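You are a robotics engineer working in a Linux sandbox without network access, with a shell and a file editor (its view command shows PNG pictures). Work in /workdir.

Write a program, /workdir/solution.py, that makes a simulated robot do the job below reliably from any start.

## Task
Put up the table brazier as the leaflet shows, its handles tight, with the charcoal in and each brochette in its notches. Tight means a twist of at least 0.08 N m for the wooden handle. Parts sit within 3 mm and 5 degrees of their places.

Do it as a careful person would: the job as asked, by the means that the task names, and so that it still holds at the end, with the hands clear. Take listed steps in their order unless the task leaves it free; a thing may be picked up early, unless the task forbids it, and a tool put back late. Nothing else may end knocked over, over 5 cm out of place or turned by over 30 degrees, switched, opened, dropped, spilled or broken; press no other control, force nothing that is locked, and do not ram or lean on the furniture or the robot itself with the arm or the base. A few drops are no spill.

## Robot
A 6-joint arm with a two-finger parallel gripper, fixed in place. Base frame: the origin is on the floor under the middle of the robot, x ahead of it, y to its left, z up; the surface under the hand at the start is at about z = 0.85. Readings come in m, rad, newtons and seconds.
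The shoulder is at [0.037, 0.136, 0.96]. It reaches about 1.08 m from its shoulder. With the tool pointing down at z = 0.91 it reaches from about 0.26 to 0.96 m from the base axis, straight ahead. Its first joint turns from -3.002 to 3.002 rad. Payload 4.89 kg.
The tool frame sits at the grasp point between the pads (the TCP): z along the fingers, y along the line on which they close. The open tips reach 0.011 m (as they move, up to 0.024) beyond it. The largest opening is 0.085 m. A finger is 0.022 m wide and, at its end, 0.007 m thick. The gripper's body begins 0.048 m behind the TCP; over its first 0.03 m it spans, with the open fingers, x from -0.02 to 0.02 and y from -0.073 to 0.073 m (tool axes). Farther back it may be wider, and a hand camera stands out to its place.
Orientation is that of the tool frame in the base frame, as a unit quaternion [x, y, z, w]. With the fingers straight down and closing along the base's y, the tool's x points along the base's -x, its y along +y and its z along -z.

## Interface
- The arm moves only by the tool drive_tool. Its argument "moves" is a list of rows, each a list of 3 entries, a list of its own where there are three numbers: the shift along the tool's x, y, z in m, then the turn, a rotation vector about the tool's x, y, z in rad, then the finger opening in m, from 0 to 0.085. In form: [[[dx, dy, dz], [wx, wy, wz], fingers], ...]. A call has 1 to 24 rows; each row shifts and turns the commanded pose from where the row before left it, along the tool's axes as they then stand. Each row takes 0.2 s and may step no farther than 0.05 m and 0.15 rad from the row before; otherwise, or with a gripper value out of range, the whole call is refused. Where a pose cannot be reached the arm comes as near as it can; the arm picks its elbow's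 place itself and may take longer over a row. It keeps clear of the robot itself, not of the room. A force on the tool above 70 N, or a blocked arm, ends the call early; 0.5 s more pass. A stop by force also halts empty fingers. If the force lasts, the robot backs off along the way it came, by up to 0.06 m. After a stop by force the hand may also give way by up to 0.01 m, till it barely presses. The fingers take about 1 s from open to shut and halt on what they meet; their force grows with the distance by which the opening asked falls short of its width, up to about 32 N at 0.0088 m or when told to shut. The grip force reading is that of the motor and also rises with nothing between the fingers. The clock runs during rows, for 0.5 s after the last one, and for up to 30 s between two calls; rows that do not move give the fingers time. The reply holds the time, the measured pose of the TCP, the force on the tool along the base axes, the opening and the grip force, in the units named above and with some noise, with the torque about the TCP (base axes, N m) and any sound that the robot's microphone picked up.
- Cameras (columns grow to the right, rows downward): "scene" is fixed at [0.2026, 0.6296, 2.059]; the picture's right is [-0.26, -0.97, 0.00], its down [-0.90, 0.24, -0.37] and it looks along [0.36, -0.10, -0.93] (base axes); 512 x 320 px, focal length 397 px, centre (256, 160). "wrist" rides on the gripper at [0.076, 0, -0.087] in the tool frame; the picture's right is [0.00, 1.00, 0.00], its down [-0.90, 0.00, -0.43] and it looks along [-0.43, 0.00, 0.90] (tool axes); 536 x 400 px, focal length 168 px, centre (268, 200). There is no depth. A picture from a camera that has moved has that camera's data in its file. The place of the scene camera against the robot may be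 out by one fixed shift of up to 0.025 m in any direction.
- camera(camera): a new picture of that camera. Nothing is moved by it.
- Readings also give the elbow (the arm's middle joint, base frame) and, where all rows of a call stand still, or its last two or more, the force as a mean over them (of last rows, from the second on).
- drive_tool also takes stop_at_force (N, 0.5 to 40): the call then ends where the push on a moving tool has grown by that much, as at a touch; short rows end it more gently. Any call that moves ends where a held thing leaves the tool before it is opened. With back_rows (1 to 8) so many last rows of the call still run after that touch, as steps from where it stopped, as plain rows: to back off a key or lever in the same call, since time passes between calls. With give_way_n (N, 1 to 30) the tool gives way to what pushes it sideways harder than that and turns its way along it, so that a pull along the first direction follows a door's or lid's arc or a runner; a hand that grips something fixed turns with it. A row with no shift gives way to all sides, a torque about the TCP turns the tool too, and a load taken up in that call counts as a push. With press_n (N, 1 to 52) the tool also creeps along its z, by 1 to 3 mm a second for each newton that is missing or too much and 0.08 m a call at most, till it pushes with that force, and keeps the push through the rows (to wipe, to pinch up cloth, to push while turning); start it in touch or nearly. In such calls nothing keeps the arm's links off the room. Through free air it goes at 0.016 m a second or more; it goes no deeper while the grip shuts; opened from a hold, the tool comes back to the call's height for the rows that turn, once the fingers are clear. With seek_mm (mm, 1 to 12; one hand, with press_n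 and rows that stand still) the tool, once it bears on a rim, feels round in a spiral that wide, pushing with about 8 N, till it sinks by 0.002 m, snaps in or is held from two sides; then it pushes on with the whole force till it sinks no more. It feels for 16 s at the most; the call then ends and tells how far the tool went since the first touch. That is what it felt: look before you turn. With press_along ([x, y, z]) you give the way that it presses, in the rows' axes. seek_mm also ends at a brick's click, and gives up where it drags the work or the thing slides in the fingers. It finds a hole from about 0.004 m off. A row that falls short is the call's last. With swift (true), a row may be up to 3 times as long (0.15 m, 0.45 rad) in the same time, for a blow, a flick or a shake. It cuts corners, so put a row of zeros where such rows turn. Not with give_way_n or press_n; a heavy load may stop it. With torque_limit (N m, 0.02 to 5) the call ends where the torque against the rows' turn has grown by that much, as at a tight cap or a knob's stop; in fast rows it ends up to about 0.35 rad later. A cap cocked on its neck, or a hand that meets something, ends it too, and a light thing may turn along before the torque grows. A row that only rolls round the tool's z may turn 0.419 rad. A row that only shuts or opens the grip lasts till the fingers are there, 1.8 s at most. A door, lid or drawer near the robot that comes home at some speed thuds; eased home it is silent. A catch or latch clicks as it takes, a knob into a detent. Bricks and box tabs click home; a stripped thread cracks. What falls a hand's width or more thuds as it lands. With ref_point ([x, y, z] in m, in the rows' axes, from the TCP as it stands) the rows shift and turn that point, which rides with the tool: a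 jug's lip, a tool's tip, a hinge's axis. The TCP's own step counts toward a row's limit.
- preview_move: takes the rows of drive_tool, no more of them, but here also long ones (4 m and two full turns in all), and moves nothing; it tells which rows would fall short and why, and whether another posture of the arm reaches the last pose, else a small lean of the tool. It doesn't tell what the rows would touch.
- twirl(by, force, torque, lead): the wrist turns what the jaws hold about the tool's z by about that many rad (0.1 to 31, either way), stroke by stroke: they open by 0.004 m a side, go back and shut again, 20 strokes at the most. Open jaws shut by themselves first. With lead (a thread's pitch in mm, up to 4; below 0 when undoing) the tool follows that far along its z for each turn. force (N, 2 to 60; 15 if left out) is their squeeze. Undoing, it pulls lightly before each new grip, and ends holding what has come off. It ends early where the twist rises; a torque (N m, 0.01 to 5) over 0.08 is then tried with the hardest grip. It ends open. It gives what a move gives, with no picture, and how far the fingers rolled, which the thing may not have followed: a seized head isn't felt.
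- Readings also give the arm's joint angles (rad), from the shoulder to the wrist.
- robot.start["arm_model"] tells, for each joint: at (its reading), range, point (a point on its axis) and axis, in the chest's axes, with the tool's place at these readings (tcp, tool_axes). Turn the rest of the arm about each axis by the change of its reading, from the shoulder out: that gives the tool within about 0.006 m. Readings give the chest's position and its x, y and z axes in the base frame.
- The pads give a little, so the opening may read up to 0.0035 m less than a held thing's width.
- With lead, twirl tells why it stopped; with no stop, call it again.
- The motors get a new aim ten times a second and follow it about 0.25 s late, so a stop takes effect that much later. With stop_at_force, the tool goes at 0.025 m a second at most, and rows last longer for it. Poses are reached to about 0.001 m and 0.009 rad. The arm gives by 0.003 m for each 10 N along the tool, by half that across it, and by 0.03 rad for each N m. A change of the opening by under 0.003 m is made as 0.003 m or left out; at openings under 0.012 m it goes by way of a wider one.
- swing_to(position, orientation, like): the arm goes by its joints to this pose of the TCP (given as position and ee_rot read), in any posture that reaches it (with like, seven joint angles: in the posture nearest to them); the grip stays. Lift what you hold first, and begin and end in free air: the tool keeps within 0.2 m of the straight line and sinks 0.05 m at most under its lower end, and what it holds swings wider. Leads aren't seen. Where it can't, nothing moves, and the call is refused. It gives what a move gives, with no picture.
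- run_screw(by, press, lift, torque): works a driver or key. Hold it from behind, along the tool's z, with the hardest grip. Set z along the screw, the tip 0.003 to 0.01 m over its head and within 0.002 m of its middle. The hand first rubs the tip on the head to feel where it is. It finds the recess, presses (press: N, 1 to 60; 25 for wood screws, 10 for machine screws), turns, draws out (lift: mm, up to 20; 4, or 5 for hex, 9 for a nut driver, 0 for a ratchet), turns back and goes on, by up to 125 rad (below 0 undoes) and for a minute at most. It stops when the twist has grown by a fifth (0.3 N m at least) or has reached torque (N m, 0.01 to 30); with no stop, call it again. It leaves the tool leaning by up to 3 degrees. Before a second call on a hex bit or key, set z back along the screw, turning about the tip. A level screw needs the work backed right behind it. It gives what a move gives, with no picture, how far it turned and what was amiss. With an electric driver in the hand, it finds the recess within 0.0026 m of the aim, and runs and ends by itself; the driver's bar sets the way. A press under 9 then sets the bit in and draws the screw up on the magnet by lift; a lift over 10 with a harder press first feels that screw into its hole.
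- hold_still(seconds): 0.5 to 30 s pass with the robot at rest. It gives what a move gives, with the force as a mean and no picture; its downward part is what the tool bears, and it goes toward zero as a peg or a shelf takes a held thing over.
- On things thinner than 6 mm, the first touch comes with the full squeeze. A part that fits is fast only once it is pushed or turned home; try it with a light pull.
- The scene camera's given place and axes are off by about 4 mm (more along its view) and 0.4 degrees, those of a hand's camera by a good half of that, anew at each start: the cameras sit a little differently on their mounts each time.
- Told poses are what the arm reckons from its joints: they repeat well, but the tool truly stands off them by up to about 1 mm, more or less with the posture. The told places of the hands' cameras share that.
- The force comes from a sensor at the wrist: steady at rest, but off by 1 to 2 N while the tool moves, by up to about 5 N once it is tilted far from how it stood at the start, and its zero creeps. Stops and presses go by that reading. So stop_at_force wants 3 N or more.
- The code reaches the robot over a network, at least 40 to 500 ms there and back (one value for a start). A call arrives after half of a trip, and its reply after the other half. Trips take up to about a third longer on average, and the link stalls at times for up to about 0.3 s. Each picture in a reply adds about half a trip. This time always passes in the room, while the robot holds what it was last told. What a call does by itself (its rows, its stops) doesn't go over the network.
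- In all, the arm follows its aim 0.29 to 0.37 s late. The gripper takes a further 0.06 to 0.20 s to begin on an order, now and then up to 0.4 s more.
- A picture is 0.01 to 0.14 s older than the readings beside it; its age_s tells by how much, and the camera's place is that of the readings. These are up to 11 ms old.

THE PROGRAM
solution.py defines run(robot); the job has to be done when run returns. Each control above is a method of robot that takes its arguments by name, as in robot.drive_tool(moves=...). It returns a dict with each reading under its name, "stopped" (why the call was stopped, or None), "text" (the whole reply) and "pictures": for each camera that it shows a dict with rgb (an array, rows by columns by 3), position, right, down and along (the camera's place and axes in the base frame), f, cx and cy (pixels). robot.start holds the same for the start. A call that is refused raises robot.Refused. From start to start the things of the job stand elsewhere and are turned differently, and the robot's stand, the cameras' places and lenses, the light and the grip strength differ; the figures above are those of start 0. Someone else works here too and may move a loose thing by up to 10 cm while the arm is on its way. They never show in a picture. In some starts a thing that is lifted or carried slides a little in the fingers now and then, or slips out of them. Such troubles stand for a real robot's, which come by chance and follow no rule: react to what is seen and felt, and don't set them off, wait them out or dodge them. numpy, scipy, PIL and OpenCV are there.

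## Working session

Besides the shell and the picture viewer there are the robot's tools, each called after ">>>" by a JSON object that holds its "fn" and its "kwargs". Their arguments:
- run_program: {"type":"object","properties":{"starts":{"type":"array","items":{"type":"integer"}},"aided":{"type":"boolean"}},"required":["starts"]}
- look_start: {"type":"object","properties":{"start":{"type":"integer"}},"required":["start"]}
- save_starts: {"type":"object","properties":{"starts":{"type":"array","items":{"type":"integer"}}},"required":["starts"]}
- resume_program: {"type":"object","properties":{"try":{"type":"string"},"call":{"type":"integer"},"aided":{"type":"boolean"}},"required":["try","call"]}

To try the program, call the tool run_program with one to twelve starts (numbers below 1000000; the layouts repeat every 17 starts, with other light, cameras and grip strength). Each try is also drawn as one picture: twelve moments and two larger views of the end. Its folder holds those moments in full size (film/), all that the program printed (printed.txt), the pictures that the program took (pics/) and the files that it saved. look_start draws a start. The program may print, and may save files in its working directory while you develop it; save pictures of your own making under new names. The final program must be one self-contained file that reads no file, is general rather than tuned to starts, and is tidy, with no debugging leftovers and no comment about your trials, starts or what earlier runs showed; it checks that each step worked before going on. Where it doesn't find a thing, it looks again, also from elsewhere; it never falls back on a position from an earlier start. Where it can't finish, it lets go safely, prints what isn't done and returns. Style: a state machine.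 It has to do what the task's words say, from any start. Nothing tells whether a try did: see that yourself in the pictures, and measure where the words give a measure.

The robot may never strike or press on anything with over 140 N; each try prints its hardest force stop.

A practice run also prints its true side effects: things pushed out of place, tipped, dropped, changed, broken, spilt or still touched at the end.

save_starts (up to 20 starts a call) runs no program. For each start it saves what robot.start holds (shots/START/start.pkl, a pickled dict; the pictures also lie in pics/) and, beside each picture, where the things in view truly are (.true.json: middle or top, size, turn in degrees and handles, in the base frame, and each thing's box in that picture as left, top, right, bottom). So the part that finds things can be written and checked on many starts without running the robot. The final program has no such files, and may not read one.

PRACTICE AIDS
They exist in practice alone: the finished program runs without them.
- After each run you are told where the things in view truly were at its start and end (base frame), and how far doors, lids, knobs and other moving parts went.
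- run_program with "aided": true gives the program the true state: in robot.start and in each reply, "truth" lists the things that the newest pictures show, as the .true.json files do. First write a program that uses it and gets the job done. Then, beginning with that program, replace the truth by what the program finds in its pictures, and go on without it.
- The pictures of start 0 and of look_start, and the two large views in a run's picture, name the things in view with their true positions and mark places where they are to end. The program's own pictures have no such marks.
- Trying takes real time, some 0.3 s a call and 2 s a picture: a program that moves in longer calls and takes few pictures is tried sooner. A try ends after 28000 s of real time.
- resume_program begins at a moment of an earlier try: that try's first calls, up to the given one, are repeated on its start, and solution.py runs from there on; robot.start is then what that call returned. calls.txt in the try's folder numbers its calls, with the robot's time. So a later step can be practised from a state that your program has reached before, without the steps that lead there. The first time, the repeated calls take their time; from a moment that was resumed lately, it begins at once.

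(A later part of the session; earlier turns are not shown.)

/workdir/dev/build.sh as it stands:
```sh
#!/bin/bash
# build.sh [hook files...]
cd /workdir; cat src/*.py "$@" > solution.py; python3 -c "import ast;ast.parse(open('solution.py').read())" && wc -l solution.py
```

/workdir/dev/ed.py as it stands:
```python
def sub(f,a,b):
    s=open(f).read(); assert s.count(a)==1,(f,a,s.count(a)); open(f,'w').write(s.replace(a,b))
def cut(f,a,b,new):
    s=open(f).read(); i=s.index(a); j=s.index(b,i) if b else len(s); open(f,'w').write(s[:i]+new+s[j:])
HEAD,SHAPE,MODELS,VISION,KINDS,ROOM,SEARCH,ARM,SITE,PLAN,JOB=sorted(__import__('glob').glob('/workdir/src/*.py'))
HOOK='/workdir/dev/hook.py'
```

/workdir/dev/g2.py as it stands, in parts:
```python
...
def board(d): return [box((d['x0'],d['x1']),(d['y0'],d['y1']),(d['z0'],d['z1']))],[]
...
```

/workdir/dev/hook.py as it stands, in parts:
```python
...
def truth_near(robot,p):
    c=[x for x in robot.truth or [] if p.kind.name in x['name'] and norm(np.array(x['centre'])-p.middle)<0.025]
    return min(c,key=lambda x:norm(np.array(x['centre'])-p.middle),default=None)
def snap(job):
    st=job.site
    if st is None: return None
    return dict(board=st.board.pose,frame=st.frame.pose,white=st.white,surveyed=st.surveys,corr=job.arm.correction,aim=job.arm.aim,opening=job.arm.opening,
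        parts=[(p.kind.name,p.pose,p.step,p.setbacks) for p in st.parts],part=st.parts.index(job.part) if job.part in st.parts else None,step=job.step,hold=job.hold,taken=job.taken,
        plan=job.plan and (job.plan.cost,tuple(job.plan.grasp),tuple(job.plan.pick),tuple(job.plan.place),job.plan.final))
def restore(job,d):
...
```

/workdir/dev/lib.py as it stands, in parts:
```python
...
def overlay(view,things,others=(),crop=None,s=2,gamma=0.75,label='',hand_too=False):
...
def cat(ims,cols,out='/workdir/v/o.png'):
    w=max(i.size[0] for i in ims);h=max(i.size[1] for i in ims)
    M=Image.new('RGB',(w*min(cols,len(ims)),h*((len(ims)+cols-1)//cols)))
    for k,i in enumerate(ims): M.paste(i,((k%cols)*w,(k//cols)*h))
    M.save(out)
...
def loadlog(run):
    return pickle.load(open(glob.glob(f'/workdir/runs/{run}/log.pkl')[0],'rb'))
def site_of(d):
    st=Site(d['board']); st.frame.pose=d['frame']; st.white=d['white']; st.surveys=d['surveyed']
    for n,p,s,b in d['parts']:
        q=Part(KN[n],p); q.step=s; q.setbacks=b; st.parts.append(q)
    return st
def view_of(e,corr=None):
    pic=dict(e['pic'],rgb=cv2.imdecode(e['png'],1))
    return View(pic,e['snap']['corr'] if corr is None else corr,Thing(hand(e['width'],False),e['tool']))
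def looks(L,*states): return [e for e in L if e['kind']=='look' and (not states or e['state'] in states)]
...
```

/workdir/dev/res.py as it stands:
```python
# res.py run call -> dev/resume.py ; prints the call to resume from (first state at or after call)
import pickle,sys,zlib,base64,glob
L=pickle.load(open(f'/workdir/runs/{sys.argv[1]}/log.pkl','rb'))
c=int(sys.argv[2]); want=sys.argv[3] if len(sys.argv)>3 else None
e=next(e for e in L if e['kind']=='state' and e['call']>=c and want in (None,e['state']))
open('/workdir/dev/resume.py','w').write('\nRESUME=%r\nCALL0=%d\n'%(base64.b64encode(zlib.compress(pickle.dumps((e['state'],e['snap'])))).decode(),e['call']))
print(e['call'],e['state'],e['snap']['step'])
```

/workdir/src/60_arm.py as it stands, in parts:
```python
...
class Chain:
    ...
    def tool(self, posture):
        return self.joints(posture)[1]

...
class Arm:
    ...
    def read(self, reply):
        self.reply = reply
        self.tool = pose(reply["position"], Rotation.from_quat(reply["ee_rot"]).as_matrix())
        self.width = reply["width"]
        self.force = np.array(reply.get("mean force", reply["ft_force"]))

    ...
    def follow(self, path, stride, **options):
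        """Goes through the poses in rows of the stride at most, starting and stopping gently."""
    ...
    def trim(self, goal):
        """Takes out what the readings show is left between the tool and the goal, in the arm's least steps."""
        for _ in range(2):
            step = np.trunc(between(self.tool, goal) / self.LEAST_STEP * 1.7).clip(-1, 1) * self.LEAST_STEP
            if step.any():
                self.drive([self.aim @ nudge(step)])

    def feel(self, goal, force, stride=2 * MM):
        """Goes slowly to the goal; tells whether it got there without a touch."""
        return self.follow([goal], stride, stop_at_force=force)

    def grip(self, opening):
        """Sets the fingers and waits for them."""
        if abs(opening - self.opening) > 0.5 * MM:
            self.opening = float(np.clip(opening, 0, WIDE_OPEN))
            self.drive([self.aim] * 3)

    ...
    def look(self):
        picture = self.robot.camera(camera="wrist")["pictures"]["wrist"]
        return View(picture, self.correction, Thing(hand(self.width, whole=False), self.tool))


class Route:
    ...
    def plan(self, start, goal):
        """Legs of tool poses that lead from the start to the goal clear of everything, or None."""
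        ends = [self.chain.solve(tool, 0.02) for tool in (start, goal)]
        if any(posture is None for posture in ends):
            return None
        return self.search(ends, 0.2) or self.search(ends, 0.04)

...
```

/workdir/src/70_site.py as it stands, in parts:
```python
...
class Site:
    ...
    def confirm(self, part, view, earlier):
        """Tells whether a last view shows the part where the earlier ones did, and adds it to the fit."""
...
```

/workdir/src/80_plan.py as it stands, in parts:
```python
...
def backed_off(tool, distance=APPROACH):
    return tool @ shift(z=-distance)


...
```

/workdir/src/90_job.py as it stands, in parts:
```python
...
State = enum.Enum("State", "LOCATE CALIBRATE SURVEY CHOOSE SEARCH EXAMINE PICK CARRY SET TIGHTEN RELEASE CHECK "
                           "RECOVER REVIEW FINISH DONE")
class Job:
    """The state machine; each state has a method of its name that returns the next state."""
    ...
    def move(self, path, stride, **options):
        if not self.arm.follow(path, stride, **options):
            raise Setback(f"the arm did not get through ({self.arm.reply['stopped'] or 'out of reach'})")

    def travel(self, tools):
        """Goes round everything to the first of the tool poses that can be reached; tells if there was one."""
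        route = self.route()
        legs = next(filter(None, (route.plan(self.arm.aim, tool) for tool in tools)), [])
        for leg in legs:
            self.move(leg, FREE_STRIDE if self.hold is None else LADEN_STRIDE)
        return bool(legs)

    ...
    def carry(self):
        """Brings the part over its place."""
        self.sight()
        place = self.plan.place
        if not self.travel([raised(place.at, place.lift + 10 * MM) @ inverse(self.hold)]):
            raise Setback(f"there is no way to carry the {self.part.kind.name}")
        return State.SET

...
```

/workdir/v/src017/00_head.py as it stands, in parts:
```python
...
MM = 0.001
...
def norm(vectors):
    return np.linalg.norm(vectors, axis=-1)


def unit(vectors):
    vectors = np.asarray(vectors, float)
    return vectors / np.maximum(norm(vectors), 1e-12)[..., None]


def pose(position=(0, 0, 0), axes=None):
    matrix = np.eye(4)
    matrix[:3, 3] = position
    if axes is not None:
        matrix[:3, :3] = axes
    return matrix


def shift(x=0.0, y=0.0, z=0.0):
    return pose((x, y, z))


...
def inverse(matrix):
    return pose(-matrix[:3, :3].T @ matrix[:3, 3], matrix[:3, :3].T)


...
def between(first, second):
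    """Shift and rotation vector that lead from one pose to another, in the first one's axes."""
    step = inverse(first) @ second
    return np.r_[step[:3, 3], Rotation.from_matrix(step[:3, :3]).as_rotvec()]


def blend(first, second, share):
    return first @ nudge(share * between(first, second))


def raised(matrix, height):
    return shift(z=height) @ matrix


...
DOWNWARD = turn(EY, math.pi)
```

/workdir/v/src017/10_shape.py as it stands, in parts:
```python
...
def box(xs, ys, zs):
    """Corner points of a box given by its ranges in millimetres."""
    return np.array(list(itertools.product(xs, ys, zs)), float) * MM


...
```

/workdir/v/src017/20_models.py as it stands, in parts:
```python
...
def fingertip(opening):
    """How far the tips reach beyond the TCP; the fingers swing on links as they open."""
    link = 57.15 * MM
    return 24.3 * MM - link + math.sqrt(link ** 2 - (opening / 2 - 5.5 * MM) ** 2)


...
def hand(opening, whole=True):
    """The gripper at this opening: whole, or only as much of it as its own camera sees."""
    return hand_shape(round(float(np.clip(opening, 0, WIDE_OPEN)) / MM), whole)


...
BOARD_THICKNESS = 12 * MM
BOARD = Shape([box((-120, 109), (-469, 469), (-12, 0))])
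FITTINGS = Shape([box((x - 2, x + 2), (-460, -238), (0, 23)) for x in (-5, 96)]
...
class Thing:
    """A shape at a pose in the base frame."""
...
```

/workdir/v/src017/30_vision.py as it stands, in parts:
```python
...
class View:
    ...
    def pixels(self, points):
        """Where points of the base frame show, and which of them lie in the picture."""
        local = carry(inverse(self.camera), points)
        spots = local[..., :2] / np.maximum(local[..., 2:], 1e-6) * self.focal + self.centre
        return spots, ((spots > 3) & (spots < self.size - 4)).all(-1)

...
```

```bash
cd /workdir; cat > dev/probe.py <<'E'

def _pick(self):
    arm, part, grasp, stand = self.arm, self.part, self.plan.grasp, self.plan.pick
    arm.grip(stand.opening); self.travel([backed_off(stand.tool)]); B=inverse(self.site.board.pose)
    def rd(tag):
        r=arm.robot.hold_still(seconds=1); arm.read(r); print(tag,'short',between(arm.tool,stand.tool)[:3]*1e3,'F',np.round(arm.force,2).tolist(),'T',np.round(r['wrist_torque'],3).tolist()); return arm.force.copy(),np.array(r['wrist_torque'])
    arm.follow([backed_off(stand.tool,.016)],3*MM); f0,t0=rd('free')
    for d in (.012,.010,.008,.007):
        arm.follow([backed_off(stand.tool,d)],1*MM); f,t=rd(d); f=f-f0; t=t-t0
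        if norm(f)>2:
            p=np.cross(f,t)/(f@f); print('  line',carry(B,arm.tool[:3,3]+p)*1e3,np.round(unit(f),2).tolist(),'tool',arm.tool[:3,:3].T@p*1e3,np.round(arm.tool[:3,:3].T@unit(f),2).tolist())
        if norm(f)>20: break
    arm.look(); arm.follow([backed_off(stand.tool)],5*MM)
    return State.DONE
Job.pick=_pick
E
dev/build.sh dev/hook.py dev/resume.py dev/probe.py
```

```text
1931 solution.py
```

>>> {"fn": "resume_program", "kwargs": {"try": "018_start6", "call": 227}}

```text
start 6: the program ran to its end; ended at 587 s after 14 calls; force stops 0; side effects: none; picture: runs/019_start6/film.png
truly, at the start (base frame, m): brazier frame middle [0.592, 0.315, 0.898], turned -90.0 degrees; ash pan middle [0.58, 0.783, 0.87], turned 115.0 degrees; fire grate middle [0.525, 0.598, 0.873], turned 171.0 degrees; charcoal briquette middle [0.739, 0.583, 0.864], turned 84.0 degrees; charcoal briquette middle [0.413, 0.42, 0.86], turned 172.0 degrees; charcoal briquette middle [0.488, 0.255, 0.872], turned 18.0 degrees; charcoal briquette middle [0.41, 0.168, 0.86], turned -147.0 degrees; charcoal briquette middle [0.409, 0.343, 0.86], turned -105.0 degrees; charcoal briquette middle [0.436, 0.24, 0.86], turned 102.0 degrees; end plate middle [0.524, 0.522, 0.892], turned 0.0 degrees; notched side middle [0.693, 0.435, 0.892], turned -90.0 degrees; end plate middle [0.524, 0.106, 0.892], turned 0.0 degrees; notched side middle [0.693, 0.195, 0.892], turned -90.0 degrees; kefta brochette middle [0.615, 0.063, 0.878], turned -90.0 degrees; chicken brochette middle [0.616, -0.015, 0.878], turned -90.0 degrees; pepper brochette middle [0.616, -0.093, 0.878], turned -90.0 degrees
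truly, at the end (base frame, m): brazier frame middle [0.592, 0.315, 0.898], turned -90.0 degrees; ash pan middle [0.591, 0.315, 0.9], turned 90.0 degrees; fire grate middle [0.592, 0.315, 0.919], turned -90.0 degrees; charcoal briquette middle [0.739, 0.583, 0.864], turned 84.0 degrees; charcoal briquette middle [0.616, 0.382, 0.922], turned 160.0 degrees; charcoal briquette middle [0.616, 0.247, 0.922], turned 15.0 degrees; charcoal briquette middle [0.568, 0.246, 0.922], turned -144.0 degrees; charcoal briquette middle [0.569, 0.315, 0.922], turned -132.0 degrees; charcoal briquette middle [0.616, 0.314, 0.922], turned 82.0 degrees; end plate middle [0.524, 0.522, 0.892], turned 0.0 degrees; notched side middle [0.693, 0.435, 0.892], turned -90.0 degrees; end plate middle [0.524, 0.106, 0.892], turned 0.0 degrees; notched side middle [0.693, 0.195, 0.892], turned -90.0 degrees; kefta brochette middle [0.615, 0.063, 0.878], turned -90.0 degrees; chicken brochette middle [0.616, -0.015, 0.878], turned -90.0 degrees; pepper brochette middle [0.616, -0.093, 0.878], turned -90.0 degrees
free short [-0.2  0.1 15.7] F [-0.11, 0.65, 0.4] T [-0.1, 0.01, -0.05]
0.012 short [ 0.  -0.1 12.4] F [-0.3, 0.23, -0.08] T [-0.06, -0.07, -0.03]
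0.01 short [-0.2 -0.3 10.2] F [-0.14, -0.11, 0.96] T [-0.08, -0.15, -0.02]
0.008 short [-0.   0.2 10.1] F [-2.3, -1.08, 3.75] T [-0.07, 0.04, 0.01]
  line [127.2 284.7  29.5] [-0.5, -0.4, 0.77] tool [-6.6 14.4 -3.6] [0.49, 0.0, -0.87]
0.007 short [-0.   0.1 10. ] F [-2.1, 0.39, 5.22] T [-0.01, 0.07, -0.02]
  line [126.9 290.6  26.6] [-0.38, -0.05, 0.92] tool [-11.6  18.   -1.4] [0.11, -0.01, -0.99]
end 242 undone [7, 8, 9, 10, 11, 12, 13, 14, 15, 16, 17, 18, 19] t 32
```

```bash
cd /workdir; cat > dev/t36.py <<'E'
exec(open('/workdir/dev/lib.py').read())
L=loadlog('019_start6'); e=looks(L)[-1]; v=view_of(e); st=site_of(e['snap']); B=e['snap']['board']
ims=[overlay(v,[st.parts[e['snap']['part']],Thing(BOARD,B)],crop=(150,120,390,330),s=2.6,gamma=.6,hand_too=True)]
P=carry(inverse(B)@e['tool'],hand(e['width']).solids[0]); print(P*1e3); print(carry(inverse(B)@e['tool'],hand(e['width']).solids[3])*1e3)
L=loadlog('018_start6'); e=[x for x in looks(L,'EXAMINE') if x['call']>220][0]; v=view_of(e); u=v.pixels(carry(B,[(.13,.28,0)]))[0][0].astype(int)
ims.append(overlay(v,[Thing(BOARD,B)],crop=(u[0]-60,u[1]-52,u[0]+60,u[1]+53),s=5.2,gamma=.6)); cat(ims,2)
E
python3 dev/t36.py
```

```text
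[[117.9169 292.7168  38.5529]
 [130.8002 290.7232   3.3919]
 [111.5835 295.8622  36.0539]
 [124.4668 293.8686   0.8929]
 [108.8762 272.7793  36.3707]
 [121.7595 270.7857   1.2097]
 [102.5428 275.9246  33.8718]
 [115.4261 273.9311  -1.2892]]
[[155.9172 273.8445  53.5466]
 [168.8005 271.8509  18.3856]
 [162.2506 270.6991  56.0455]
 [175.1339 268.7056  20.8845]
 [146.8766 253.907   51.3644]
 [159.7599 251.9134  16.2034]
 [153.21   250.7616  53.8634]
 [166.0933 248.768   18.7024]]
```

View /workdir/v/o.png

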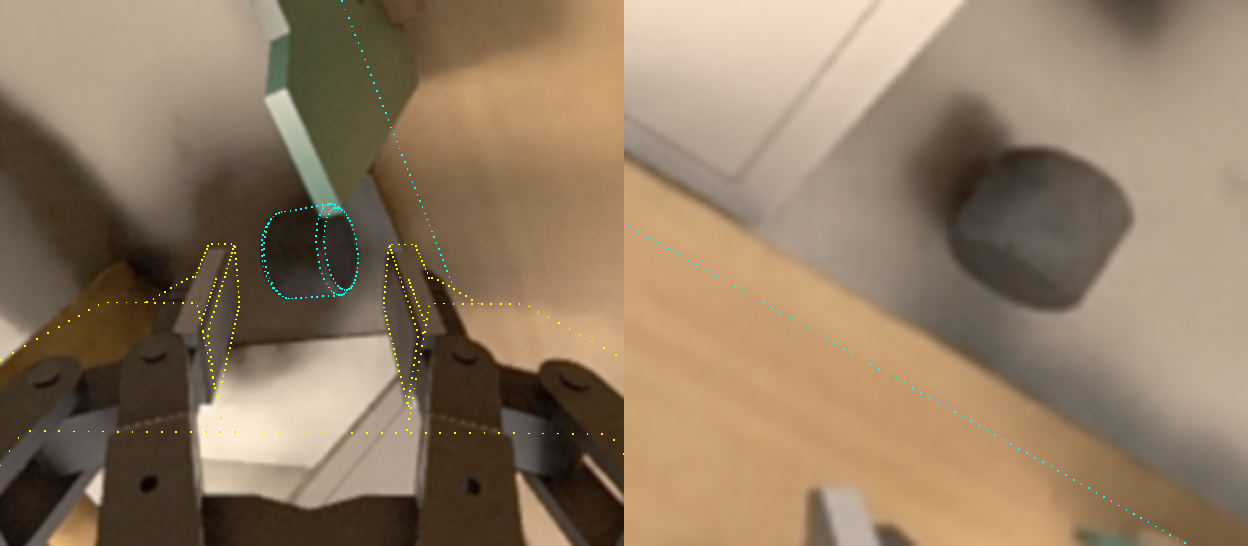

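```bash
cd /workdir; python3 - <<'E'
exec(open('dev/ed.py').read())
sub(MODELS,'box((-120, 109), (-469, 469), (-12, 0))','box((-120, 120), (-469, 469), (-12, 0))')
sub(HOOK,"plan=job.plan and (job.plan.cost","plan=job.plan and job.plan.grasp and (job.plan.cost")
E
grep -n "step 9\|step 11\|!!" runs/018_start7/verbose.txt | sed -n 1,30p | cut -c1-200; cat dev/t29.py; python3 dev/res.py 018_start7 370 PICK; sed -n 368,384p runs/018_start7/calls.txt
```

```text
60:325 step 9 end plate [ -68.1 -208.8   30.8] tilt 2 merit 0.84 plan 0.2 lean 1 final 1 err [-0.2  0.2  0.8] t2 t 1669
61:!! 336 CARRY dropped on purpose
62:351 step 9 end plate [-151.1  -64.5   -3.8] tilt 100 merit 0.71 plan 7.0 lean 10 final 0 err [-0.2  0.6 -0.8] t82 t 1787
67:370 step 9 end plate [-107.6  279.7    1.6] tilt 90 merit 0.81 plan 5.4 lean 54 final 1 err [-0.4 -0.3  0.6] t90 t 1886
68:!! 377 PICK the end plate is not in the fingers
69:392 step 9 end plate [-97.2 280.5   1.4] tilt 90 merit 0.83 plan 7.0 lean 0 final 0 err [-0.1  0.5  0.5] t90 t 1996
73:412 step 9 end plate [-107.9  280.3    1.6] tilt 90 merit 0.82 plan 5.3 lean 54 final 1 err [0.2 0.4 0.7] t90 t 2077
74:!! 421 PICK the end plate is not in the fingers
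75:436 step 9 end plate [-97.6 281.    1.4] tilt 90 merit 0.83 plan 6.1 lean 55 final 1 err [0.5 0.1 0.4] t90 t 2178
76:!! 443 PICK the end plate is not in the fingers
77:458 step 9 end plate [-87.6 280.6   1.4] tilt 90 merit 0.84 plan 7.3 lean 0 final 0 err [ 0.6 -0.4  0.4] t90 t 2283
82:481 step 9 end plate [-107.8  -40.6    1.7] tilt 90 merit 0.77 plan 5.5 lean 54 final 1 err [0.2 0.4 0.7] t90 t 2376
83:!! 490 PICK the end plate is not in the fingers
84:506 step 9 end plate [-98.8 -40.2   1.7] tilt 90 merit 0.76 plan 6.4 lean 54 final 1 err [ 0.2 -0.2  0.7] t90 t 2479
85:!! 515 PICK the end plate is not in the fingers
86:!! 532 EXAMINE there is no way to take the end plate
exec(open('/workdir/dev/lib.py').read())
lay=pickle.load(open('/workdir/v/lay.pkl','rb')); np.set_printoptions(precision=2)
for s in (1,6):
    F,parts=lay[s]; site=Site(raised(F,-0.03)); site.surveys=1
    ch=Chain(pickle.load(open(f'/workdir/shots/{s}/start.pkl','rb')))
    site.parts=[Part(KN[n],p) for n,p in parts]
    p=next(p for p in site.parts if p.kind is CHARCOAL and p.middle[0]>F[0,3]+.1); P0=p.pose
    for k in range(10):
        rng=np.random.default_rng(k); p.pose=P0@nudge(np.r_[rng.normal(0,.001,3),rng.normal(0,.1,3)]*(k>0)); p.pose=site.room(p).settle(p.shape,p.pose) if s==6 else p.pose
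        t=time.time(); room=site.room(p); pl=Planner(ch,room,p.kind).plan(p.pose,F@STEPS[7].seat,p.kind.rests)
        if pl.cost==np.inf: print(s,'none'); continue
        r=Route(ch,site.room(),pl.pick.opening).plan(pose(F[:3,3]+(-.1,0,.2))@DOWNWARD,backed_off(pl.pick.tool))
        r2=Route(ch,room,pl.grasp.width,Thing(p.shape,inverse(pl.grasp.tool))).plan(raised(pl.pick.tool,pl.pick.lift+.006),raised(pl.place.tool,pl.place.lift+.01))
        print(s,'%.1f g%.1f p%.1f w%.0f open %.0f'%(pl.cost,pl.grasp.cost,pl.pick.cost,pl.grasp.width*1e3,pl.pick.opening*1e3),pl.final,pl.pick.tool[:3,2],pl.pick.tool[:3,0],bool(r),bool(r2),'%.0fs'%(time.time()-t))
370 PICK 9
368 873.3 s camera
369 877.4 s drive_tool
370 877.5 s camera
371 880.3 s drive_tool
372 884.0 s drive_tool
373 886.5 s drive_tool
374 886.7 s camera
375 890.8 s drive_tool
376 894.5 s drive_tool
377 896.3 s drive_tool
378 898.1 s drive_tool
379 900.8 s drive_tool
380 903.1 s drive_tool
381 908.6 s drive_tool
382 908.7 s camera
383 912.3 s drive_tool
384 912.4 s camera
```

```bash
cd /workdir; cat > dev/probe.py <<'E'

def _pick(self):
    arm, part, grasp, stand = self.arm, self.part, self.plan.grasp, self.plan.pick
    part.pose=stand.at
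    arm.grip(stand.opening); self.travel([backed_off(stand.tool)]); B=inverse(self.site.board.pose)
    def rd(tag):
        v=arm.look(); tr=truth_near(arm.robot,part); 
        low=carry(B@arm.tool,hand(arm.width).solids[0]),carry(B@arm.tool,hand(arm.width).solids[3]); low=min(low,key=lambda p:p[:,2].mean())[1::2]
        print(tag,'F',np.round(arm.force,1).tolist(),'w %.1f'%(arm.width*1e3),'tip x,z',np.round(low[:2,[0,2]].ravel()*1e3,1).tolist(),tr and (np.round(carry(B,tr['centre'])*1e3,1).tolist(),tr['tilt']))
    self.site.confirm(part, arm.look(), self.views)
    tool=part.pose@grasp.reach
    self.move([backed_off(tool,.012)],3*MM); rd('-12')
    self.move([backed_off(tool,.006)],3*MM); rd('-6')
    self.move([tool],3*MM); arm.trim(tool); rd('0')
    t2=part.pose@grasp.tip@grasp.tool
    self.move([t2],3*MM); rd('tipped')
    for w in (.012,.007,0): arm.grip(w); rd('w')
    return State.DONE
Job.pick=_pick
E
dev/build.sh dev/hook.py dev/resume.py dev/probe.py
```

```text
1935 solution.py
```

>>> {"fn": "resume_program", "kwargs": {"try": "018_start7", "call": 369, "aided": true}}

```text
start 7: the program ran to its end; ended at 905 s after 19 calls; force stops 0; side effects: none; picture: runs/020_start7/film.png
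truly, at the start (base frame, m): brazier frame middle [0.692, 0.365, 0.898], turned -90.0 degrees; ash pan middle [0.661, 0.836, 0.87], turned 146.0 degrees; fire grate middle [0.692, 0.665, 0.873], turned 0.0 degrees; charcoal briquette middle [0.598, 0.195, 0.872], turned 69.0 degrees; charcoal briquette middle [0.529, 0.449, 0.86], turned -4.0 degrees; charcoal briquette middle [0.557, 0.393, 0.865], turned -123.0 degrees; charcoal briquette middle [0.526, 0.314, 0.86], turned -80.0 degrees; charcoal briquette middle [0.605, 0.336, 0.872], turned 85.0 degrees; charcoal briquette middle [0.545, 0.241, 0.86], turned 56.0 degrees; end plate middle [0.624, 0.572, 0.892], turned 0.0 degrees; notched side middle [0.793, 0.485, 0.892], turned -90.0 degrees; end plate middle [0.624, 0.156, 0.892], turned 0.0 degrees; notched side middle [0.793, 0.245, 0.892], turned -90.0 degrees; kefta brochette middle [0.715, 0.113, 0.878], turned -90.0 degrees; chicken brochette middle [0.715, 0.035, 0.878], turned -90.0 degrees; pepper brochette middle [0.715, -0.043, 0.878], turned -90.0 degrees
truly, at the end (base frame, m): brazier frame middle [0.692, 0.365, 0.898], turned -90.0 degrees; ash pan middle [0.692, 0.365, 0.9], turned 90.0 degrees; fire grate middle [0.692, 0.365, 0.919], turned 90.0 degrees; charcoal briquette middle [0.669, 0.297, 0.922], turned -6.0 degrees; charcoal briquette middle [0.715, 0.433, 0.922], turned -4.0 degrees; charcoal briquette middle [0.667, 0.433, 0.922], turned -104.0 degrees; charcoal briquette middle [0.716, 0.364, 0.922], turned -106.0 degrees; charcoal briquette middle [0.715, 0.297, 0.922], turned 90.0 degrees; charcoal briquette middle [0.669, 0.365, 0.922], turned 54.0 degrees; end plate middle [0.692, 0.479, 0.922], turned 0.0 degrees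; notched side middle [0.793, 0.485, 0.892], turned -90.0 degrees; end plate middle [0.595, 0.646, 0.863], turned -91.0 degrees; notched side middle [0.793, 0.245, 0.892], turned -90.0 degrees; kefta brochette middle [0.716, 0.113, 0.878], turned -90.0 degrees; chicken brochette middle [0.716, 0.035, 0.878], turned -90.0 degrees; pepper brochette middle [0.716, -0.043, 0.878], turned -90.0 degrees
-12 F [1.0, 3.7, 0.6] w 16.5 tip x,z [-140.8, 2.4, -145.2, -3.7] ([-107.2, 280.7, 0.9], 90)
-6 F [0.7, 3.5, 0.4] w 16.5 tip x,z [-135.9, -1.7, -140.3, -7.8] ([-107.2, 280.7, 0.9], 90)
0 F [1.1, 3.8, 0.0] w 16.5 tip x,z [-130.6, -4.6, -135.0, -10.7] ([-107.2, 280.7, 0.9], 90)
tipped F [1.0, 3.4, -0.4] w 16.5 tip x,z [-125.0, 24.9, -129.4, 18.8] ([-97.2, 281.7, 0.9], 90)
w F [1.1, 3.4, -0.2] w 11.7 tip x,z [-123.8, 26.6, -128.2, 20.5] ([-97.2, 281.7, 0.9], 90)
w F [1.1, 3.4, -0.2] w 7.3 tip x,z [-122.4, 28.7, -126.7, 22.6] ([-97.2, 281.7, 0.9], 90)
w F [1.1, 3.4, -0.2] w 0.0 tip x,z [-120.6, 31.7, -124.9, 25.6] ([-97.2, 281.7, 0.9], 90)
end 389 undone [9, 10, 11, 12, 13, 14, 15, 16, 17, 18, 19] t 30
```

```bash
cd /workdir; cat > dev/probe.py <<'E'

def _pick(self):
    arm, part, grasp, stand = self.arm, self.part, self.plan.grasp, self.plan.pick
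    part.pose=stand.at
    arm.grip(stand.opening); self.travel([backed_off(stand.tool)]); B=inverse(self.site.board.pose)
    def rd(tag):
        v=arm.look(); tr=truth_near(arm.robot,part); 
        low=carry(B@arm.tool,hand(arm.width).solids[0]),carry(B@arm.tool,hand(arm.width).solids[3]); low=min(low,key=lambda p:p[:,2].mean())[1::2]
        print(tag,'F',np.round(arm.force,1).tolist(),'w %.1f'%(arm.width*1e3),'tip x,z',np.round(low[:2,[0,2]].ravel()*1e3,1).tolist(),tr and (np.round(carry(B,tr['centre'])*1e3,1).tolist(),tr['tilt'],tr['yaw']))
    self.site.confirm(part, arm.look(), self.views)
    tool=part.pose@grasp.reach
    self.move([tool],3*MM); arm.trim(tool); rd('0')
    for k in range(1,7):
        self.move([raised(tool,k*2*MM)],1*MM); rd(k*2)
    return State.DONE
Job.pick=_pick
E
dev/build.sh dev/hook.py dev/resume.py dev/probe.py
```

```text
1932 solution.py
```

>>> {"fn": "resume_program", "kwargs": {"try": "018_start7", "call": 369, "aided": true}}

```text
start 7: the program ran to its end; ended at 905 s after 18 calls; force stops 0; side effects: majmar end is still touched; picture: runs/021_start7/film.png
truly, at the start (base frame, m): brazier frame middle [0.692, 0.365, 0.898], turned -90.0 degrees; ash pan middle [0.661, 0.836, 0.87], turned 146.0 degrees; fire grate middle [0.692, 0.665, 0.873], turned 0.0 degrees; charcoal briquette middle [0.598, 0.195, 0.872], turned 69.0 degrees; charcoal briquette middle [0.529, 0.449, 0.86], turned -4.0 degrees; charcoal briquette middle [0.557, 0.393, 0.865], turned -123.0 degrees; charcoal briquette middle [0.526, 0.314, 0.86], turned -80.0 degrees; charcoal briquette middle [0.605, 0.336, 0.872], turned 85.0 degrees; charcoal briquette middle [0.545, 0.241, 0.86], turned 56.0 degrees; end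 plate middle [0.624, 0.572, 0.892], turned 0.0 degrees; notched side middle [0.793, 0.485, 0.892], turned -90.0 degrees; end plate middle [0.624, 0.156, 0.892], turned 0.0 degrees; notched side middle [0.793, 0.245, 0.892], turned -90.0 degrees; kefta brochette middle [0.715, 0.113, 0.878], turned -90.0 degrees; chicken brochette middle [0.715, 0.035, 0.878], turned -90.0 degrees; pepper brochette middle [0.715, -0.043, 0.878], turned -90.0 degrees
truly, at the end (base frame, m): brazier frame middle [0.692, 0.365, 0.898], turned -90.0 degrees; ash pan middle [0.692, 0.365, 0.9], turned 90.0 degrees; fire grate middle [0.692, 0.365, 0.919], turned 90.0 degrees; charcoal briquette middle [0.669, 0.297, 0.922], turned -6.0 degrees; charcoal briquette middle [0.715, 0.433, 0.922], turned -4.0 degrees; charcoal briquette middle [0.667, 0.433, 0.922], turned -104.0 degrees; charcoal briquette middle [0.716, 0.364, 0.922], turned -106.0 degrees; charcoal briquette middle [0.715, 0.297, 0.922], turned 90.0 degrees; charcoal briquette middle [0.669, 0.365, 0.922], turned 54.0 degrees; end plate middle [0.692, 0.479, 0.922], turned 0.0 degrees; notched side middle [0.793, 0.485, 0.892], turned -90.0 degrees; end plate middle [0.586, 0.645, 0.868], turned -90.0 degrees; notched side middle [0.793, 0.245, 0.892], turned -90.0 degrees; kefta brochette middle [0.716, 0.113, 0.878], turned -90.0 degrees; chicken brochette middle [0.716, 0.035, 0.878], turned -90.0 degrees; pepper brochette middle [0.716, -0.043, 0.878], turned -90.0 degrees
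truly, parts that move: quern stone turns from 0 (shut) to 360 (open) degrees: 0 at the start, 0 to 0 on the way, 0 at the end
0 F [0.1, 2.9, 1.0] w 16.5 tip x,z [-131.5, -4.3, -135.8, -10.4] ([-107.2, 280.7, 0.9], 90, -90.0)
2 F [0.9, 3.3, -0.1] w 16.5 tip x,z [-131.7, -2.3, -136.0, -8.4] ([-107.2, 280.7, 1.9], 91, -90.0)
4 F [1.1, 3.4, -0.5] w 16.5 tip x,z [-131.6, -0.4, -135.9, -6.5] ([-107.2, 280.7, 2.9], 92, -90.0)
6 F [1.4, 3.8, -0.4] w 16.5 tip x,z [-131.5, 1.4, -135.8, -4.7] ([-107.2, 280.7, 3.9], 94, -90.0)
8 F [1.1, 3.6, 0.1] w 16.5 tip x,z [-132.2, 3.1, -136.5, -3.0] ([-107.2, 280.7, 3.9], 95, -90.0)
10 F [1.5, 3.9, 0.3] w 16.5 tip x,z [-133.0, 5.0, -137.3, -1.1] ([-106.2, 280.7, 4.9], 96, -90.0)
12 F [0.9, 3.5, -0.4] w 16.5 tip x,z [-132.9, 6.9, -137.2, 0.8] ([-106.2, 280.7, 5.9], 98, -90.0)
end 388 undone [9, 10, 11, 12, 13, 14, 15, 16, 17, 18, 19] t 49
```

```bash
cd /workdir; cat > dev/probe.py <<'E'

def _pick(self):
    arm, part, grasp, stand = self.arm, self.part, self.plan.grasp, self.plan.pick
    part.pose=stand.at
    arm.grip(stand.opening); self.travel([backed_off(stand.tool)]); B=inverse(self.site.board.pose)
    def rd(tag):
        v=arm.look(); tr=truth_near(arm.robot,part); 
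        low=carry(B@arm.tool,hand(arm.width).solids[0]),carry(B@arm.tool,hand(arm.width).solids[3]); low=min(low,key=lambda p:p[:,2].mean())[1::2]
        print(tag,'F',np.round(arm.force,1).tolist(),'w %.1f'%(arm.width*1e3),'tip x,z',np.round(low[:2,[0,2]].ravel()*1e3,1).tolist(),tr and (np.round(carry(B,tr['centre'])*1e3,1).tolist(),tr['tilt'],tr['yaw'],np.round(carry(inverse(arm.tool),tr['centre'])*1e3,1).tolist()))
    self.site.confirm(part, arm.look(), self.views)
    tool=part.pose@grasp.reach
    self.move([tool],3*MM); arm.trim(tool); rd('0')
    arm.grip(0); rd('shut')
    t2=part.pose@grasp.tip@grasp.tool
    self.move([blend(tool,t2,.5)],3*MM); rd('half')
    self.move([t2],3*MM); rd('tipped')
    self.move([raised(t2,.01)],3*MM); rd('up'); print(carry(inverse(grasp.tool),part.shape.middle)*1e3)
    return State.DONE
Job.pick=_pick
E
dev/build.sh dev/hook.py dev/resume.py dev/probe.py
```

```text
1935 solution.py
```

>>> {"fn": "resume_program", "kwargs": {"try": "018_start7", "call": 369, "aided": true}}

```text
start 7: the program ran to its end; ended at 903 s after 16 calls; force stops 0; side effects: majmar end is still touched; picture: runs/022_start7/film.png
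truly, at the start (base frame, m): brazier frame middle [0.692, 0.365, 0.898], turned -90.0 degrees; ash pan middle [0.661, 0.836, 0.87], turned 146.0 degrees; fire grate middle [0.692, 0.665, 0.873], turned 0.0 degrees; charcoal briquette middle [0.598, 0.195, 0.872], turned 69.0 degrees; charcoal briquette middle [0.529, 0.449, 0.86], turned -4.0 degrees; charcoal briquette middle [0.557, 0.393, 0.865], turned -123.0 degrees; charcoal briquette middle [0.526, 0.314, 0.86], turned -80.0 degrees; charcoal briquette middle [0.605, 0.336, 0.872], turned 85.0 degrees; charcoal briquette middle [0.545, 0.241, 0.86], turned 56.0 degrees; end plate middle [0.624, 0.572, 0.892], turned 0.0 degrees; notched side middle [0.793, 0.485, 0.892], turned -90.0 degrees; end plate middle [0.624, 0.156, 0.892], turned 0.0 degrees; notched side middle [0.793, 0.245, 0.892], turned -90.0 degrees; kefta brochette middle [0.715, 0.113, 0.878], turned -90.0 degrees; chicken brochette middle [0.715, 0.035, 0.878], turned -90.0 degrees; pepper brochette middle [0.715, -0.043, 0.878], turned -90.0 degrees
truly, at the end (base frame, m): brazier frame middle [0.692, 0.365, 0.898], turned -90.0 degrees; ash pan middle [0.692, 0.365, 0.9], turned 90.0 degrees; fire grate middle [0.692, 0.365, 0.919], turned 90.0 degrees; charcoal briquette middle [0.669, 0.297, 0.922], turned -6.0 degrees; charcoal briquette middle [0.715, 0.433, 0.922], turned -4.0 degrees; charcoal briquette middle [0.667, 0.433, 0.922], turned -104.0 degrees; charcoal briquette middle [0.716, 0.364, 0.922], turned -106.0 degrees; charcoal briquette middle [0.715, 0.297, 0.922], turned 90.0 degrees; charcoal briquette middle [0.669, 0.365, 0.922], turned 54.0 degrees; end plate middle [0.692, 0.479, 0.922], turned 0.0 degrees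; notched side middle [0.793, 0.485, 0.892], turned -90.0 degrees; end plate middle [0.59, 0.644, 0.891], turned -90.0 degrees; notched side middle [0.793, 0.245, 0.892], turned -90.0 degrees; kefta brochette middle [0.716, 0.113, 0.878], turned -90.0 degrees; chicken brochette middle [0.716, 0.035, 0.878], turned -90.0 degrees; pepper brochette middle [0.716, -0.043, 0.878], turned -90.0 degrees
truly, parts that move: quern stone turns from 0 (shut) to 360 (open) degrees: 0 at the start, 0 to 0 on the way, 0 at the end
0 F [1.3, 3.3, 0.8] w 16.5 tip x,z [-130.8, -3.8, -135.1, -9.9] ([-107.2, 280.7, 0.9], 90, -90.0, [-0.8, -9.4, 40.8])
shut F [1.2, 3.4, 3.2] w 5.5 tip x,z [-127.6, 2.6, -131.8, -3.6] ([-104.2, 280.7, 4.9], 96, -90.0, [-1.0, -12.1, 42.2])
half F [1.4, 3.5, 2.4] w 4.0 tip x,z [-125.1, 15.8, -129.3, 9.6] ([-103.2, 280.7, 10.9], 109, -90.0, [-0.7, -6.4, 44.9])
tipped F [1.0, 3.5, -0.6] w 2.9 tip x,z [-121.0, 29.7, -125.3, 23.6] ([-102.2, 279.7, 18.9], 124, -90.0, [0.0, -0.5, 45.7])
up F [1.1, 3.6, -0.5] w 2.9 tip x,z [-120.9, 40.2, -125.2, 34.1] None
[-0.  -0.  46.7]
end 386 undone [9, 10, 11, 12, 13, 14, 15, 16, 17, 18, 19] t 34
```

```bash
cd /workdir; for r in 017 018; do for d in runs/${r}_start*; do echo "== $d $(grep -c 'final [01]' $d/verbose.txt) picks; slides: $(grep held $d/verbose.txt | awk '{gsub(/[\[\]]/," "); if ($5>2.5||$5<-2.5) n++} END{print n+0}') | $(grep -h 'not in the fingers\|left the\|leaves' $d/printed.txt | cut -c1-48 | tr '\n' ';' | sed 's/the arm did not get through/LEFT/g; s/ is not in.[^;]*//g' | cut -c1-300)"; done; done
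```

```text
== runs/017_start0 32 picks; slides: 15 | 127 step 3 CARRY LEFT (st;153 step 3 CARRY LEFT (st;291 step 7 CARRY LEFT (st;315 step 7 CARRY LEFT (st;395 step 8 PICK LEFT (sto;541 step 12 CARRY LEFT (s;744 step 15 CARRY LEFT (s;
== runs/017_start10 21 picks; slides: 4 | 338 step 9 CARRY LEFT (st;497 step 12 CARRY LEFT (s;
== runs/017_start11 15 picks; slides: 4 | 297 step 9 PICK LEFT (sto;385 step 10 PICK LEFT (st;
== runs/017_start12 28 picks; slides: 4 | 87 step 1 PICK LEFT (stop;489 step 12 CARRY LEFT (s;
== runs/017_start15 9 picks; slides: 3 | 
== runs/017_start16 23 picks; slides: 1 | 
== runs/017_start2 34 picks; slides: 9 | 95 step 0 CARRY LEFT (sto;464 step 10 CARRY LEFT (s;775 step 15 PICK LEFT (st;
== runs/017_start3 25 picks; slides: 7 | 253 step 7 CARRY LEFT (st;592 step 15 PICK LEFT (st;
== runs/017_start4 23 picks; slides: 0 | 
== runs/017_start7 24 picks; slides: 2 | 
== runs/017_start8 25 picks; slides: 0 | 
== runs/017_start9 23 picks; slides: 1 | 
== runs/018_start0 26 picks; slides: 3 | 
== runs/018_start1 7 picks; slides: 0 | 
== runs/018_start10 26 picks; slides: 5 | 356 step 10 CARRY LEFT (s;405 step 11 PICK LEFT (st;
== runs/018_start11 28 picks; slides: 8 | 161 step 4 CARRY LEFT (st;264 step 7 CARRY LEFT (st;481 step 12 CARRY LEFT (s;772 step 19 CARRY LEFT (s;
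== runs/018_start12 23 picks; slides: 10 | 252 step 6 CARRY LEFT (st;539 step 11 CARRY LEFT (s;564 step 11 CARRY LEFT (s;587 step 11 PICK LEFT (st;631 step 11 PICK LEFT (st;
== runs/018_start13 25 picks; slides: 4 | 276 step 7 CARRY LEFT (st;499 step 13 CARRY LEFT (s;
== runs/018_start14 24 picks; slides: 0 | 540 step 15 PICK the chicken brochette
== runs/018_start15 25 picks; slides: 1 | 
== runs/018_start5 14 picks; slides: 0 | 
== runs/018_start6 19 picks; slides: 0 | 
== runs/018_start7 19 picks; slides: 1 | 377 step 9 PICK the end plate;421 step 9 PICK the end plate;443 step 9 PICK the end plate;490 step 9 PICK the end plate;515 step 9 PICK the end plate;
== runs/018_start8 30 picks; slides: 3 | 53 step 0 CARRY LEFT (sto;520 step 11 PICK the notched side;
```

```bash
cd /workdir; awk '/step 11/{f=1} f' runs/018_start12/verbose.txt | cut -c1-150 | head -48; echo; awk '/step 10/{f=1} f' runs/018_start10/verbose.txt | cut -c1-150 | grep -v held | head -22
```

```text
481 step 11 notched side [101.3 120.3  30.1] tilt 2 merit 0.85 plan 2.6 lean 1 final 1 err [0.2 0.4 0.1] t2 t 2530
!! 493 CARRY dropped on purpose
507 step 11 notched side [-209.8  -53.9  -10.3] tilt 90 merit 0.91 plan 7.3 lean 0 final 0 err [ 0.2 -0.1  0.8] t90 t 2659
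   held 516 [-0.1 -0.4 -0.6] [-0.   0.1] sup 0.83 w 60.0 f 20 err [-0.2 -0.1  0.5] t90
   held 520 [ 0.7  0.3 -0.7] [-0.   0.2] sup 0.83 w 60.0 f 20 err [0.1 0.  0.8] t90
   stop 523 stopped in row 16: the force on the tool chan [ 0.8 -1.8  2.5]
   lower 523 h 1.0 drift [0. 0. 0.] off [0.2 0.1]
529 step 11 notched side [-107.7  360.1    2. ] tilt 90 merit 0.86 plan 5.2 lean 54 final 1 err [0.  0.  0.9] t90 t 2754
   held 538 [-0.   0.3 -0. ] [0. 0.] sup 0.77 w 3.0 f 16 err [-1.7 -0.1  5. ] t50
   stop 539 stopped in row 16: the held thing left the to [ 0.2 -3.2  1.4]
!! 539 CARRY the arm did not get through (stopped in row 16: the held thing left the tool; the commanded pose is now the measured one)
554 step 11 notched side [-150.1  104.9   -3.5] tilt 101 merit 0.84 plan 7.3 lean 10 final 0 err [-0.2 -0.3  0.6] t100 t 2872
   held 562 [ 0.3 -0.3  0.1] [0. 0.] sup 0.87 w 60.0 f 19 err [ 0.1 -0.6  0.3] t101
   stop 564 stopped in row 10: the held thing left the to [ 0.4 -1.5  2. ]
!! 564 CARRY the arm did not get through (stopped in row 10: the held thing left the tool; the commanded pose is now the measured one)
579 step 11 notched side [-101.5  360.6    1.8] tilt 90 merit 0.85 plan 5.4 lean 54 final 1 err [ 0.2 -0.5  0.8] t90 t 2991
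   stop 587 stopped in row 7: the held thing left the too [ 0.4 -3.8  0.8]
!! 587 PICK the arm did not get through (stopped in row 7: the held thing left the tool; the commanded pose is now the measured one)
602 step 11 notched side [-89.4 361.4   1.7] tilt 90 merit 0.91 plan 7.6 lean 0 final 0 err [0.4 0.4 0.7] t90 t 3108
   held 611 [-0.1 -0.5 -0.4] [0. 0.] sup 0.83 w 60.0 f 20 err [-0.6  0.3  0.5] t90
   held 614 [ 0.  -0.6 -0.4] [ 0. -0.] sup 0.87 w 60.0 f 19 err [-0.6 -0.5  0.8] t90
   stop 617 stopped in row 16: the force on the tool chan [ 0.5 -1.7  1.2]
   lower 617 h 1.2 drift [0. 0. 0.] off [0.2 0.2]
623 step 11 notched side [-107.8   39.7    1.7] tilt 90 merit 0.89 plan 5.8 lean 54 final 1 err [ 0.1 -0.4  0.8] t90 t 3214
   stop 631 stopped in row 7: the held thing left the too [-0.1 -4.7  0.6]
!! 631 PICK the arm did not get through (stopped in row 7: the held thing left the tool; the commanded pose is now the measured one)
!! 648 EXAMINE there is no way to take the notched side

347 step 10 notched side [ 101.5 -120.    29.6] tilt 1 merit 0.85 plan 2.0 lean 1 final 1 err [ 0.6  0.1 -0.4] t2 t 1913
371 step 10 notched side [  99.  -118.7   30.4] tilt 3 merit 0.77 plan 2.2 lean 2 final 1 err [0.2 0.4 0.3] t2 t 2027
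   lower 389 h 0.7 drift [-0.1  0.1 -0.1] off [-0.6  0.2]
   check 395 [0.8 0.2 0.2] 0.1   true [-0.5  0.   0. ] 2
399 step 11 notched side [101.4 120.3  30. ] tilt 2 merit 0.82 plan 2.7 lean 1 final 1 err [ 0.3  0.4 -0. ] t2 t 2186
423 step 11 notched side [101.6 119.6  30.6] tilt 2 merit 0.77 plan 2.6 lean 1 final 1 err [ 0.5 -0.3  0.6] t2 t 2293
   stop 441 stopped in row 14: the force on the tool chan [ 0.9 -0.2  0.8]
   lower 441 h 2.0 drift [ 0.2  0.2 -0.1] off [-0.4 -1. ]
!! 451 CHECK the notched side is off its place by 2.0 mm and 0.1 degrees
455 step 11 notched side [-49.4  -0.2  60.3] tilt 3 merit 0.84 plan 2.0 lean 2 final 1 err [ 0.6 -0.3  0.3] t2 t 2462
   stop 474 stopped in row 16: the force on the tool chan [0.6 0.1 0.3]
   lower 474 h 0.9 drift [ 0.1 -0.2 -0. ] off [-0.1  0.5]
   check 480 [-0.1  0.1  0.1] 0.0   true [-0.5  0.   0. ] 0
485 step 12 handle [-145.1 -292.7    3.1] tilt 93 merit 0.76 plan 5.7 lean 33 final 0  t 2608
   stop 505 stopped in row 16: the force on the tool chan [-3.   1.2  0.4]
   lower 505 h 0.7 drift [0. 0. 0.] off [-0.1 -0.8]
513 step 12 handle [-170.2 -240.5   11. ] tilt 0 merit 0.70 plan 0.2 lean 0 final 1  t 2715
   stop 532 stopped in row 8: the force on the tool chang [-0.4  0.6 -0.9]
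   lower 532 h 4.9 drift [ 0.2 -0.2 -0.1] off [0.3 0.3]
   stop 533 the twist at the wrist rose to the torque ask [ 0.7 -0.3 -0.5]
   twirl 18.291 8 0.9451 [0.05, 0.09, 0.02]
   check 538 [-0.1  0.1 -0. ] 0.0   true None None
```

```bash
cd /workdir; cat > dev/probe.py <<'E'

def _pick(self):
    arm, part = self.arm, self.part
    B=inverse(self.site.board.pose)
    def rd(tag):
        v=arm.look(); tr=min((x for x in arm.robot.truth if 'end plate' in x['name']),key=lambda x:x['centre'][2])
        print(tag,'F',np.round(arm.force,1).tolist(),np.round(carry(B,arm.tool[:3,3])*1e3,1).tolist(),np.round(carry(B,tr['centre'])*1e3,1).tolist(),tr['tilt'],tr['yaw'])
    arm.grip(0.04)
    top=pose(part.middle+(0.003,0,.0015+fingertip(.04)))@DOWNWARD
    self.travel([raised(top,.02)]); rd('over')
    arm.feel(raised(top,-.003),4); rd('touch')
    arm.follow([shift(.03,0,0)@arm.aim],3*MM,press_n=5); rd('x')
    arm.follow([shift(0,.03,0)@arm.aim],3*MM,press_n=5); rd('y')
    arm.follow([shift(-.03,0,0)@arm.aim],3*MM,press_n=10); rd('-x')
    arm.follow([raised(arm.aim,.02)],5*MM); rd('up')
    return State.DONE
Job.pick=_pick
E
dev/build.sh dev/hook.py dev/resume.py dev/probe.py
```

```text
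1933 solution.py
```

>>> {"fn": "resume_program", "kwargs": {"try": "018_start7", "call": 369, "aided": true}}

```text
start 7: the program ran to its end; ended at 902 s after 13 calls; force stops 0; side effects: none; picture: runs/023_start7/film.png
truly, at the start (base frame, m): brazier frame middle [0.692, 0.365, 0.898], turned -90.0 degrees; ash pan middle [0.661, 0.836, 0.87], turned 146.0 degrees; fire grate middle [0.692, 0.665, 0.873], turned 0.0 degrees; charcoal briquette middle [0.598, 0.195, 0.872], turned 69.0 degrees; charcoal briquette middle [0.529, 0.449, 0.86], turned -4.0 degrees; charcoal briquette middle [0.557, 0.393, 0.865], turned -123.0 degrees; charcoal briquette middle [0.526, 0.314, 0.86], turned -80.0 degrees; charcoal briquette middle [0.605, 0.336, 0.872], turned 85.0 degrees; charcoal briquette middle [0.545, 0.241, 0.86], turned 56.0 degrees; end plate middle [0.624, 0.572, 0.892], turned 0.0 degrees; notched side middle [0.793, 0.485, 0.892], turned -90.0 degrees; end plate middle [0.624, 0.156, 0.892], turned 0.0 degrees; notched side middle [0.793, 0.245, 0.892], turned -90.0 degrees; kefta brochette middle [0.715, 0.113, 0.878], turned -90.0 degrees; chicken brochette middle [0.715, 0.035, 0.878], turned -90.0 degrees; pepper brochette middle [0.715, -0.043, 0.878], turned -90.0 degrees
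truly, at the end (base frame, m): brazier frame middle [0.692, 0.365, 0.898], turned -90.0 degrees; ash pan middle [0.692, 0.365, 0.9], turned 90.0 degrees; end plate middle [0.692, 0.479, 0.922], turned 0.0 degrees; notched side middle [0.793, 0.485, 0.892], turned -90.0 degrees; end plate middle [0.583, 0.671, 0.863], turned -91.0 degrees; kefta brochette middle [0.716, 0.113, 0.878], turned -90.0 degrees; pepper brochette middle [0.716, -0.082, 0.878], turned -90.0 degrees; wooden handle middle [0.543, 0.125, 0.865], turned -53.0 degrees; wooden handle middle [0.521, -0.056, 0.865], turned 145.0 degrees; brazier board middle [0.692, 0.365, 0.866], turned -90.0 degrees; brazier leaflet middle [0.911, 0.888, 0.983], turned -90.0 degrees; quern stone middle [1.0, 0.558, 1.015], turned to 0.0 degrees (shut 0.0, open 360.0)
truly, parts that move: quern stone turns from 0 (shut) to 360 (open) degrees: 0 at the start, 0 to 0 on the way, 0 at the end
over F [0.6, 0.8, -0.3] [-104.5, 280.0, 45.7] [-107.2, 280.7, 0.9] 90 -90.0
touch F [0.6, 0.6, 1.3] [-104.5, 280.0, 25.3] [-107.2, 280.7, 0.9] 90 -90.0
x F [-2.0, 0.8, 4.7] [-75.3, 280.1, 25.2] [-80.2, 280.7, 0.9] 90 -90.0
y F [0.8, -1.0, 4.1] [-74.3, 309.5, 24.9] [-79.3, 305.7, 0.9] 90 -91.0
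-x F [4.7, 0.6, 10.0] [-103.2, 309.6, 25.0] [-108.3, 306.7, 0.9] 90 -91.0
up F [0.3, 0.4, -0.4] [-105.4, 309.7, 40.1] [-109.3, 306.7, 0.9] 90 -91.0
end 383 undone [9, 10, 11, 12, 13, 14, 15, 16, 17, 18, 19] t 33
```

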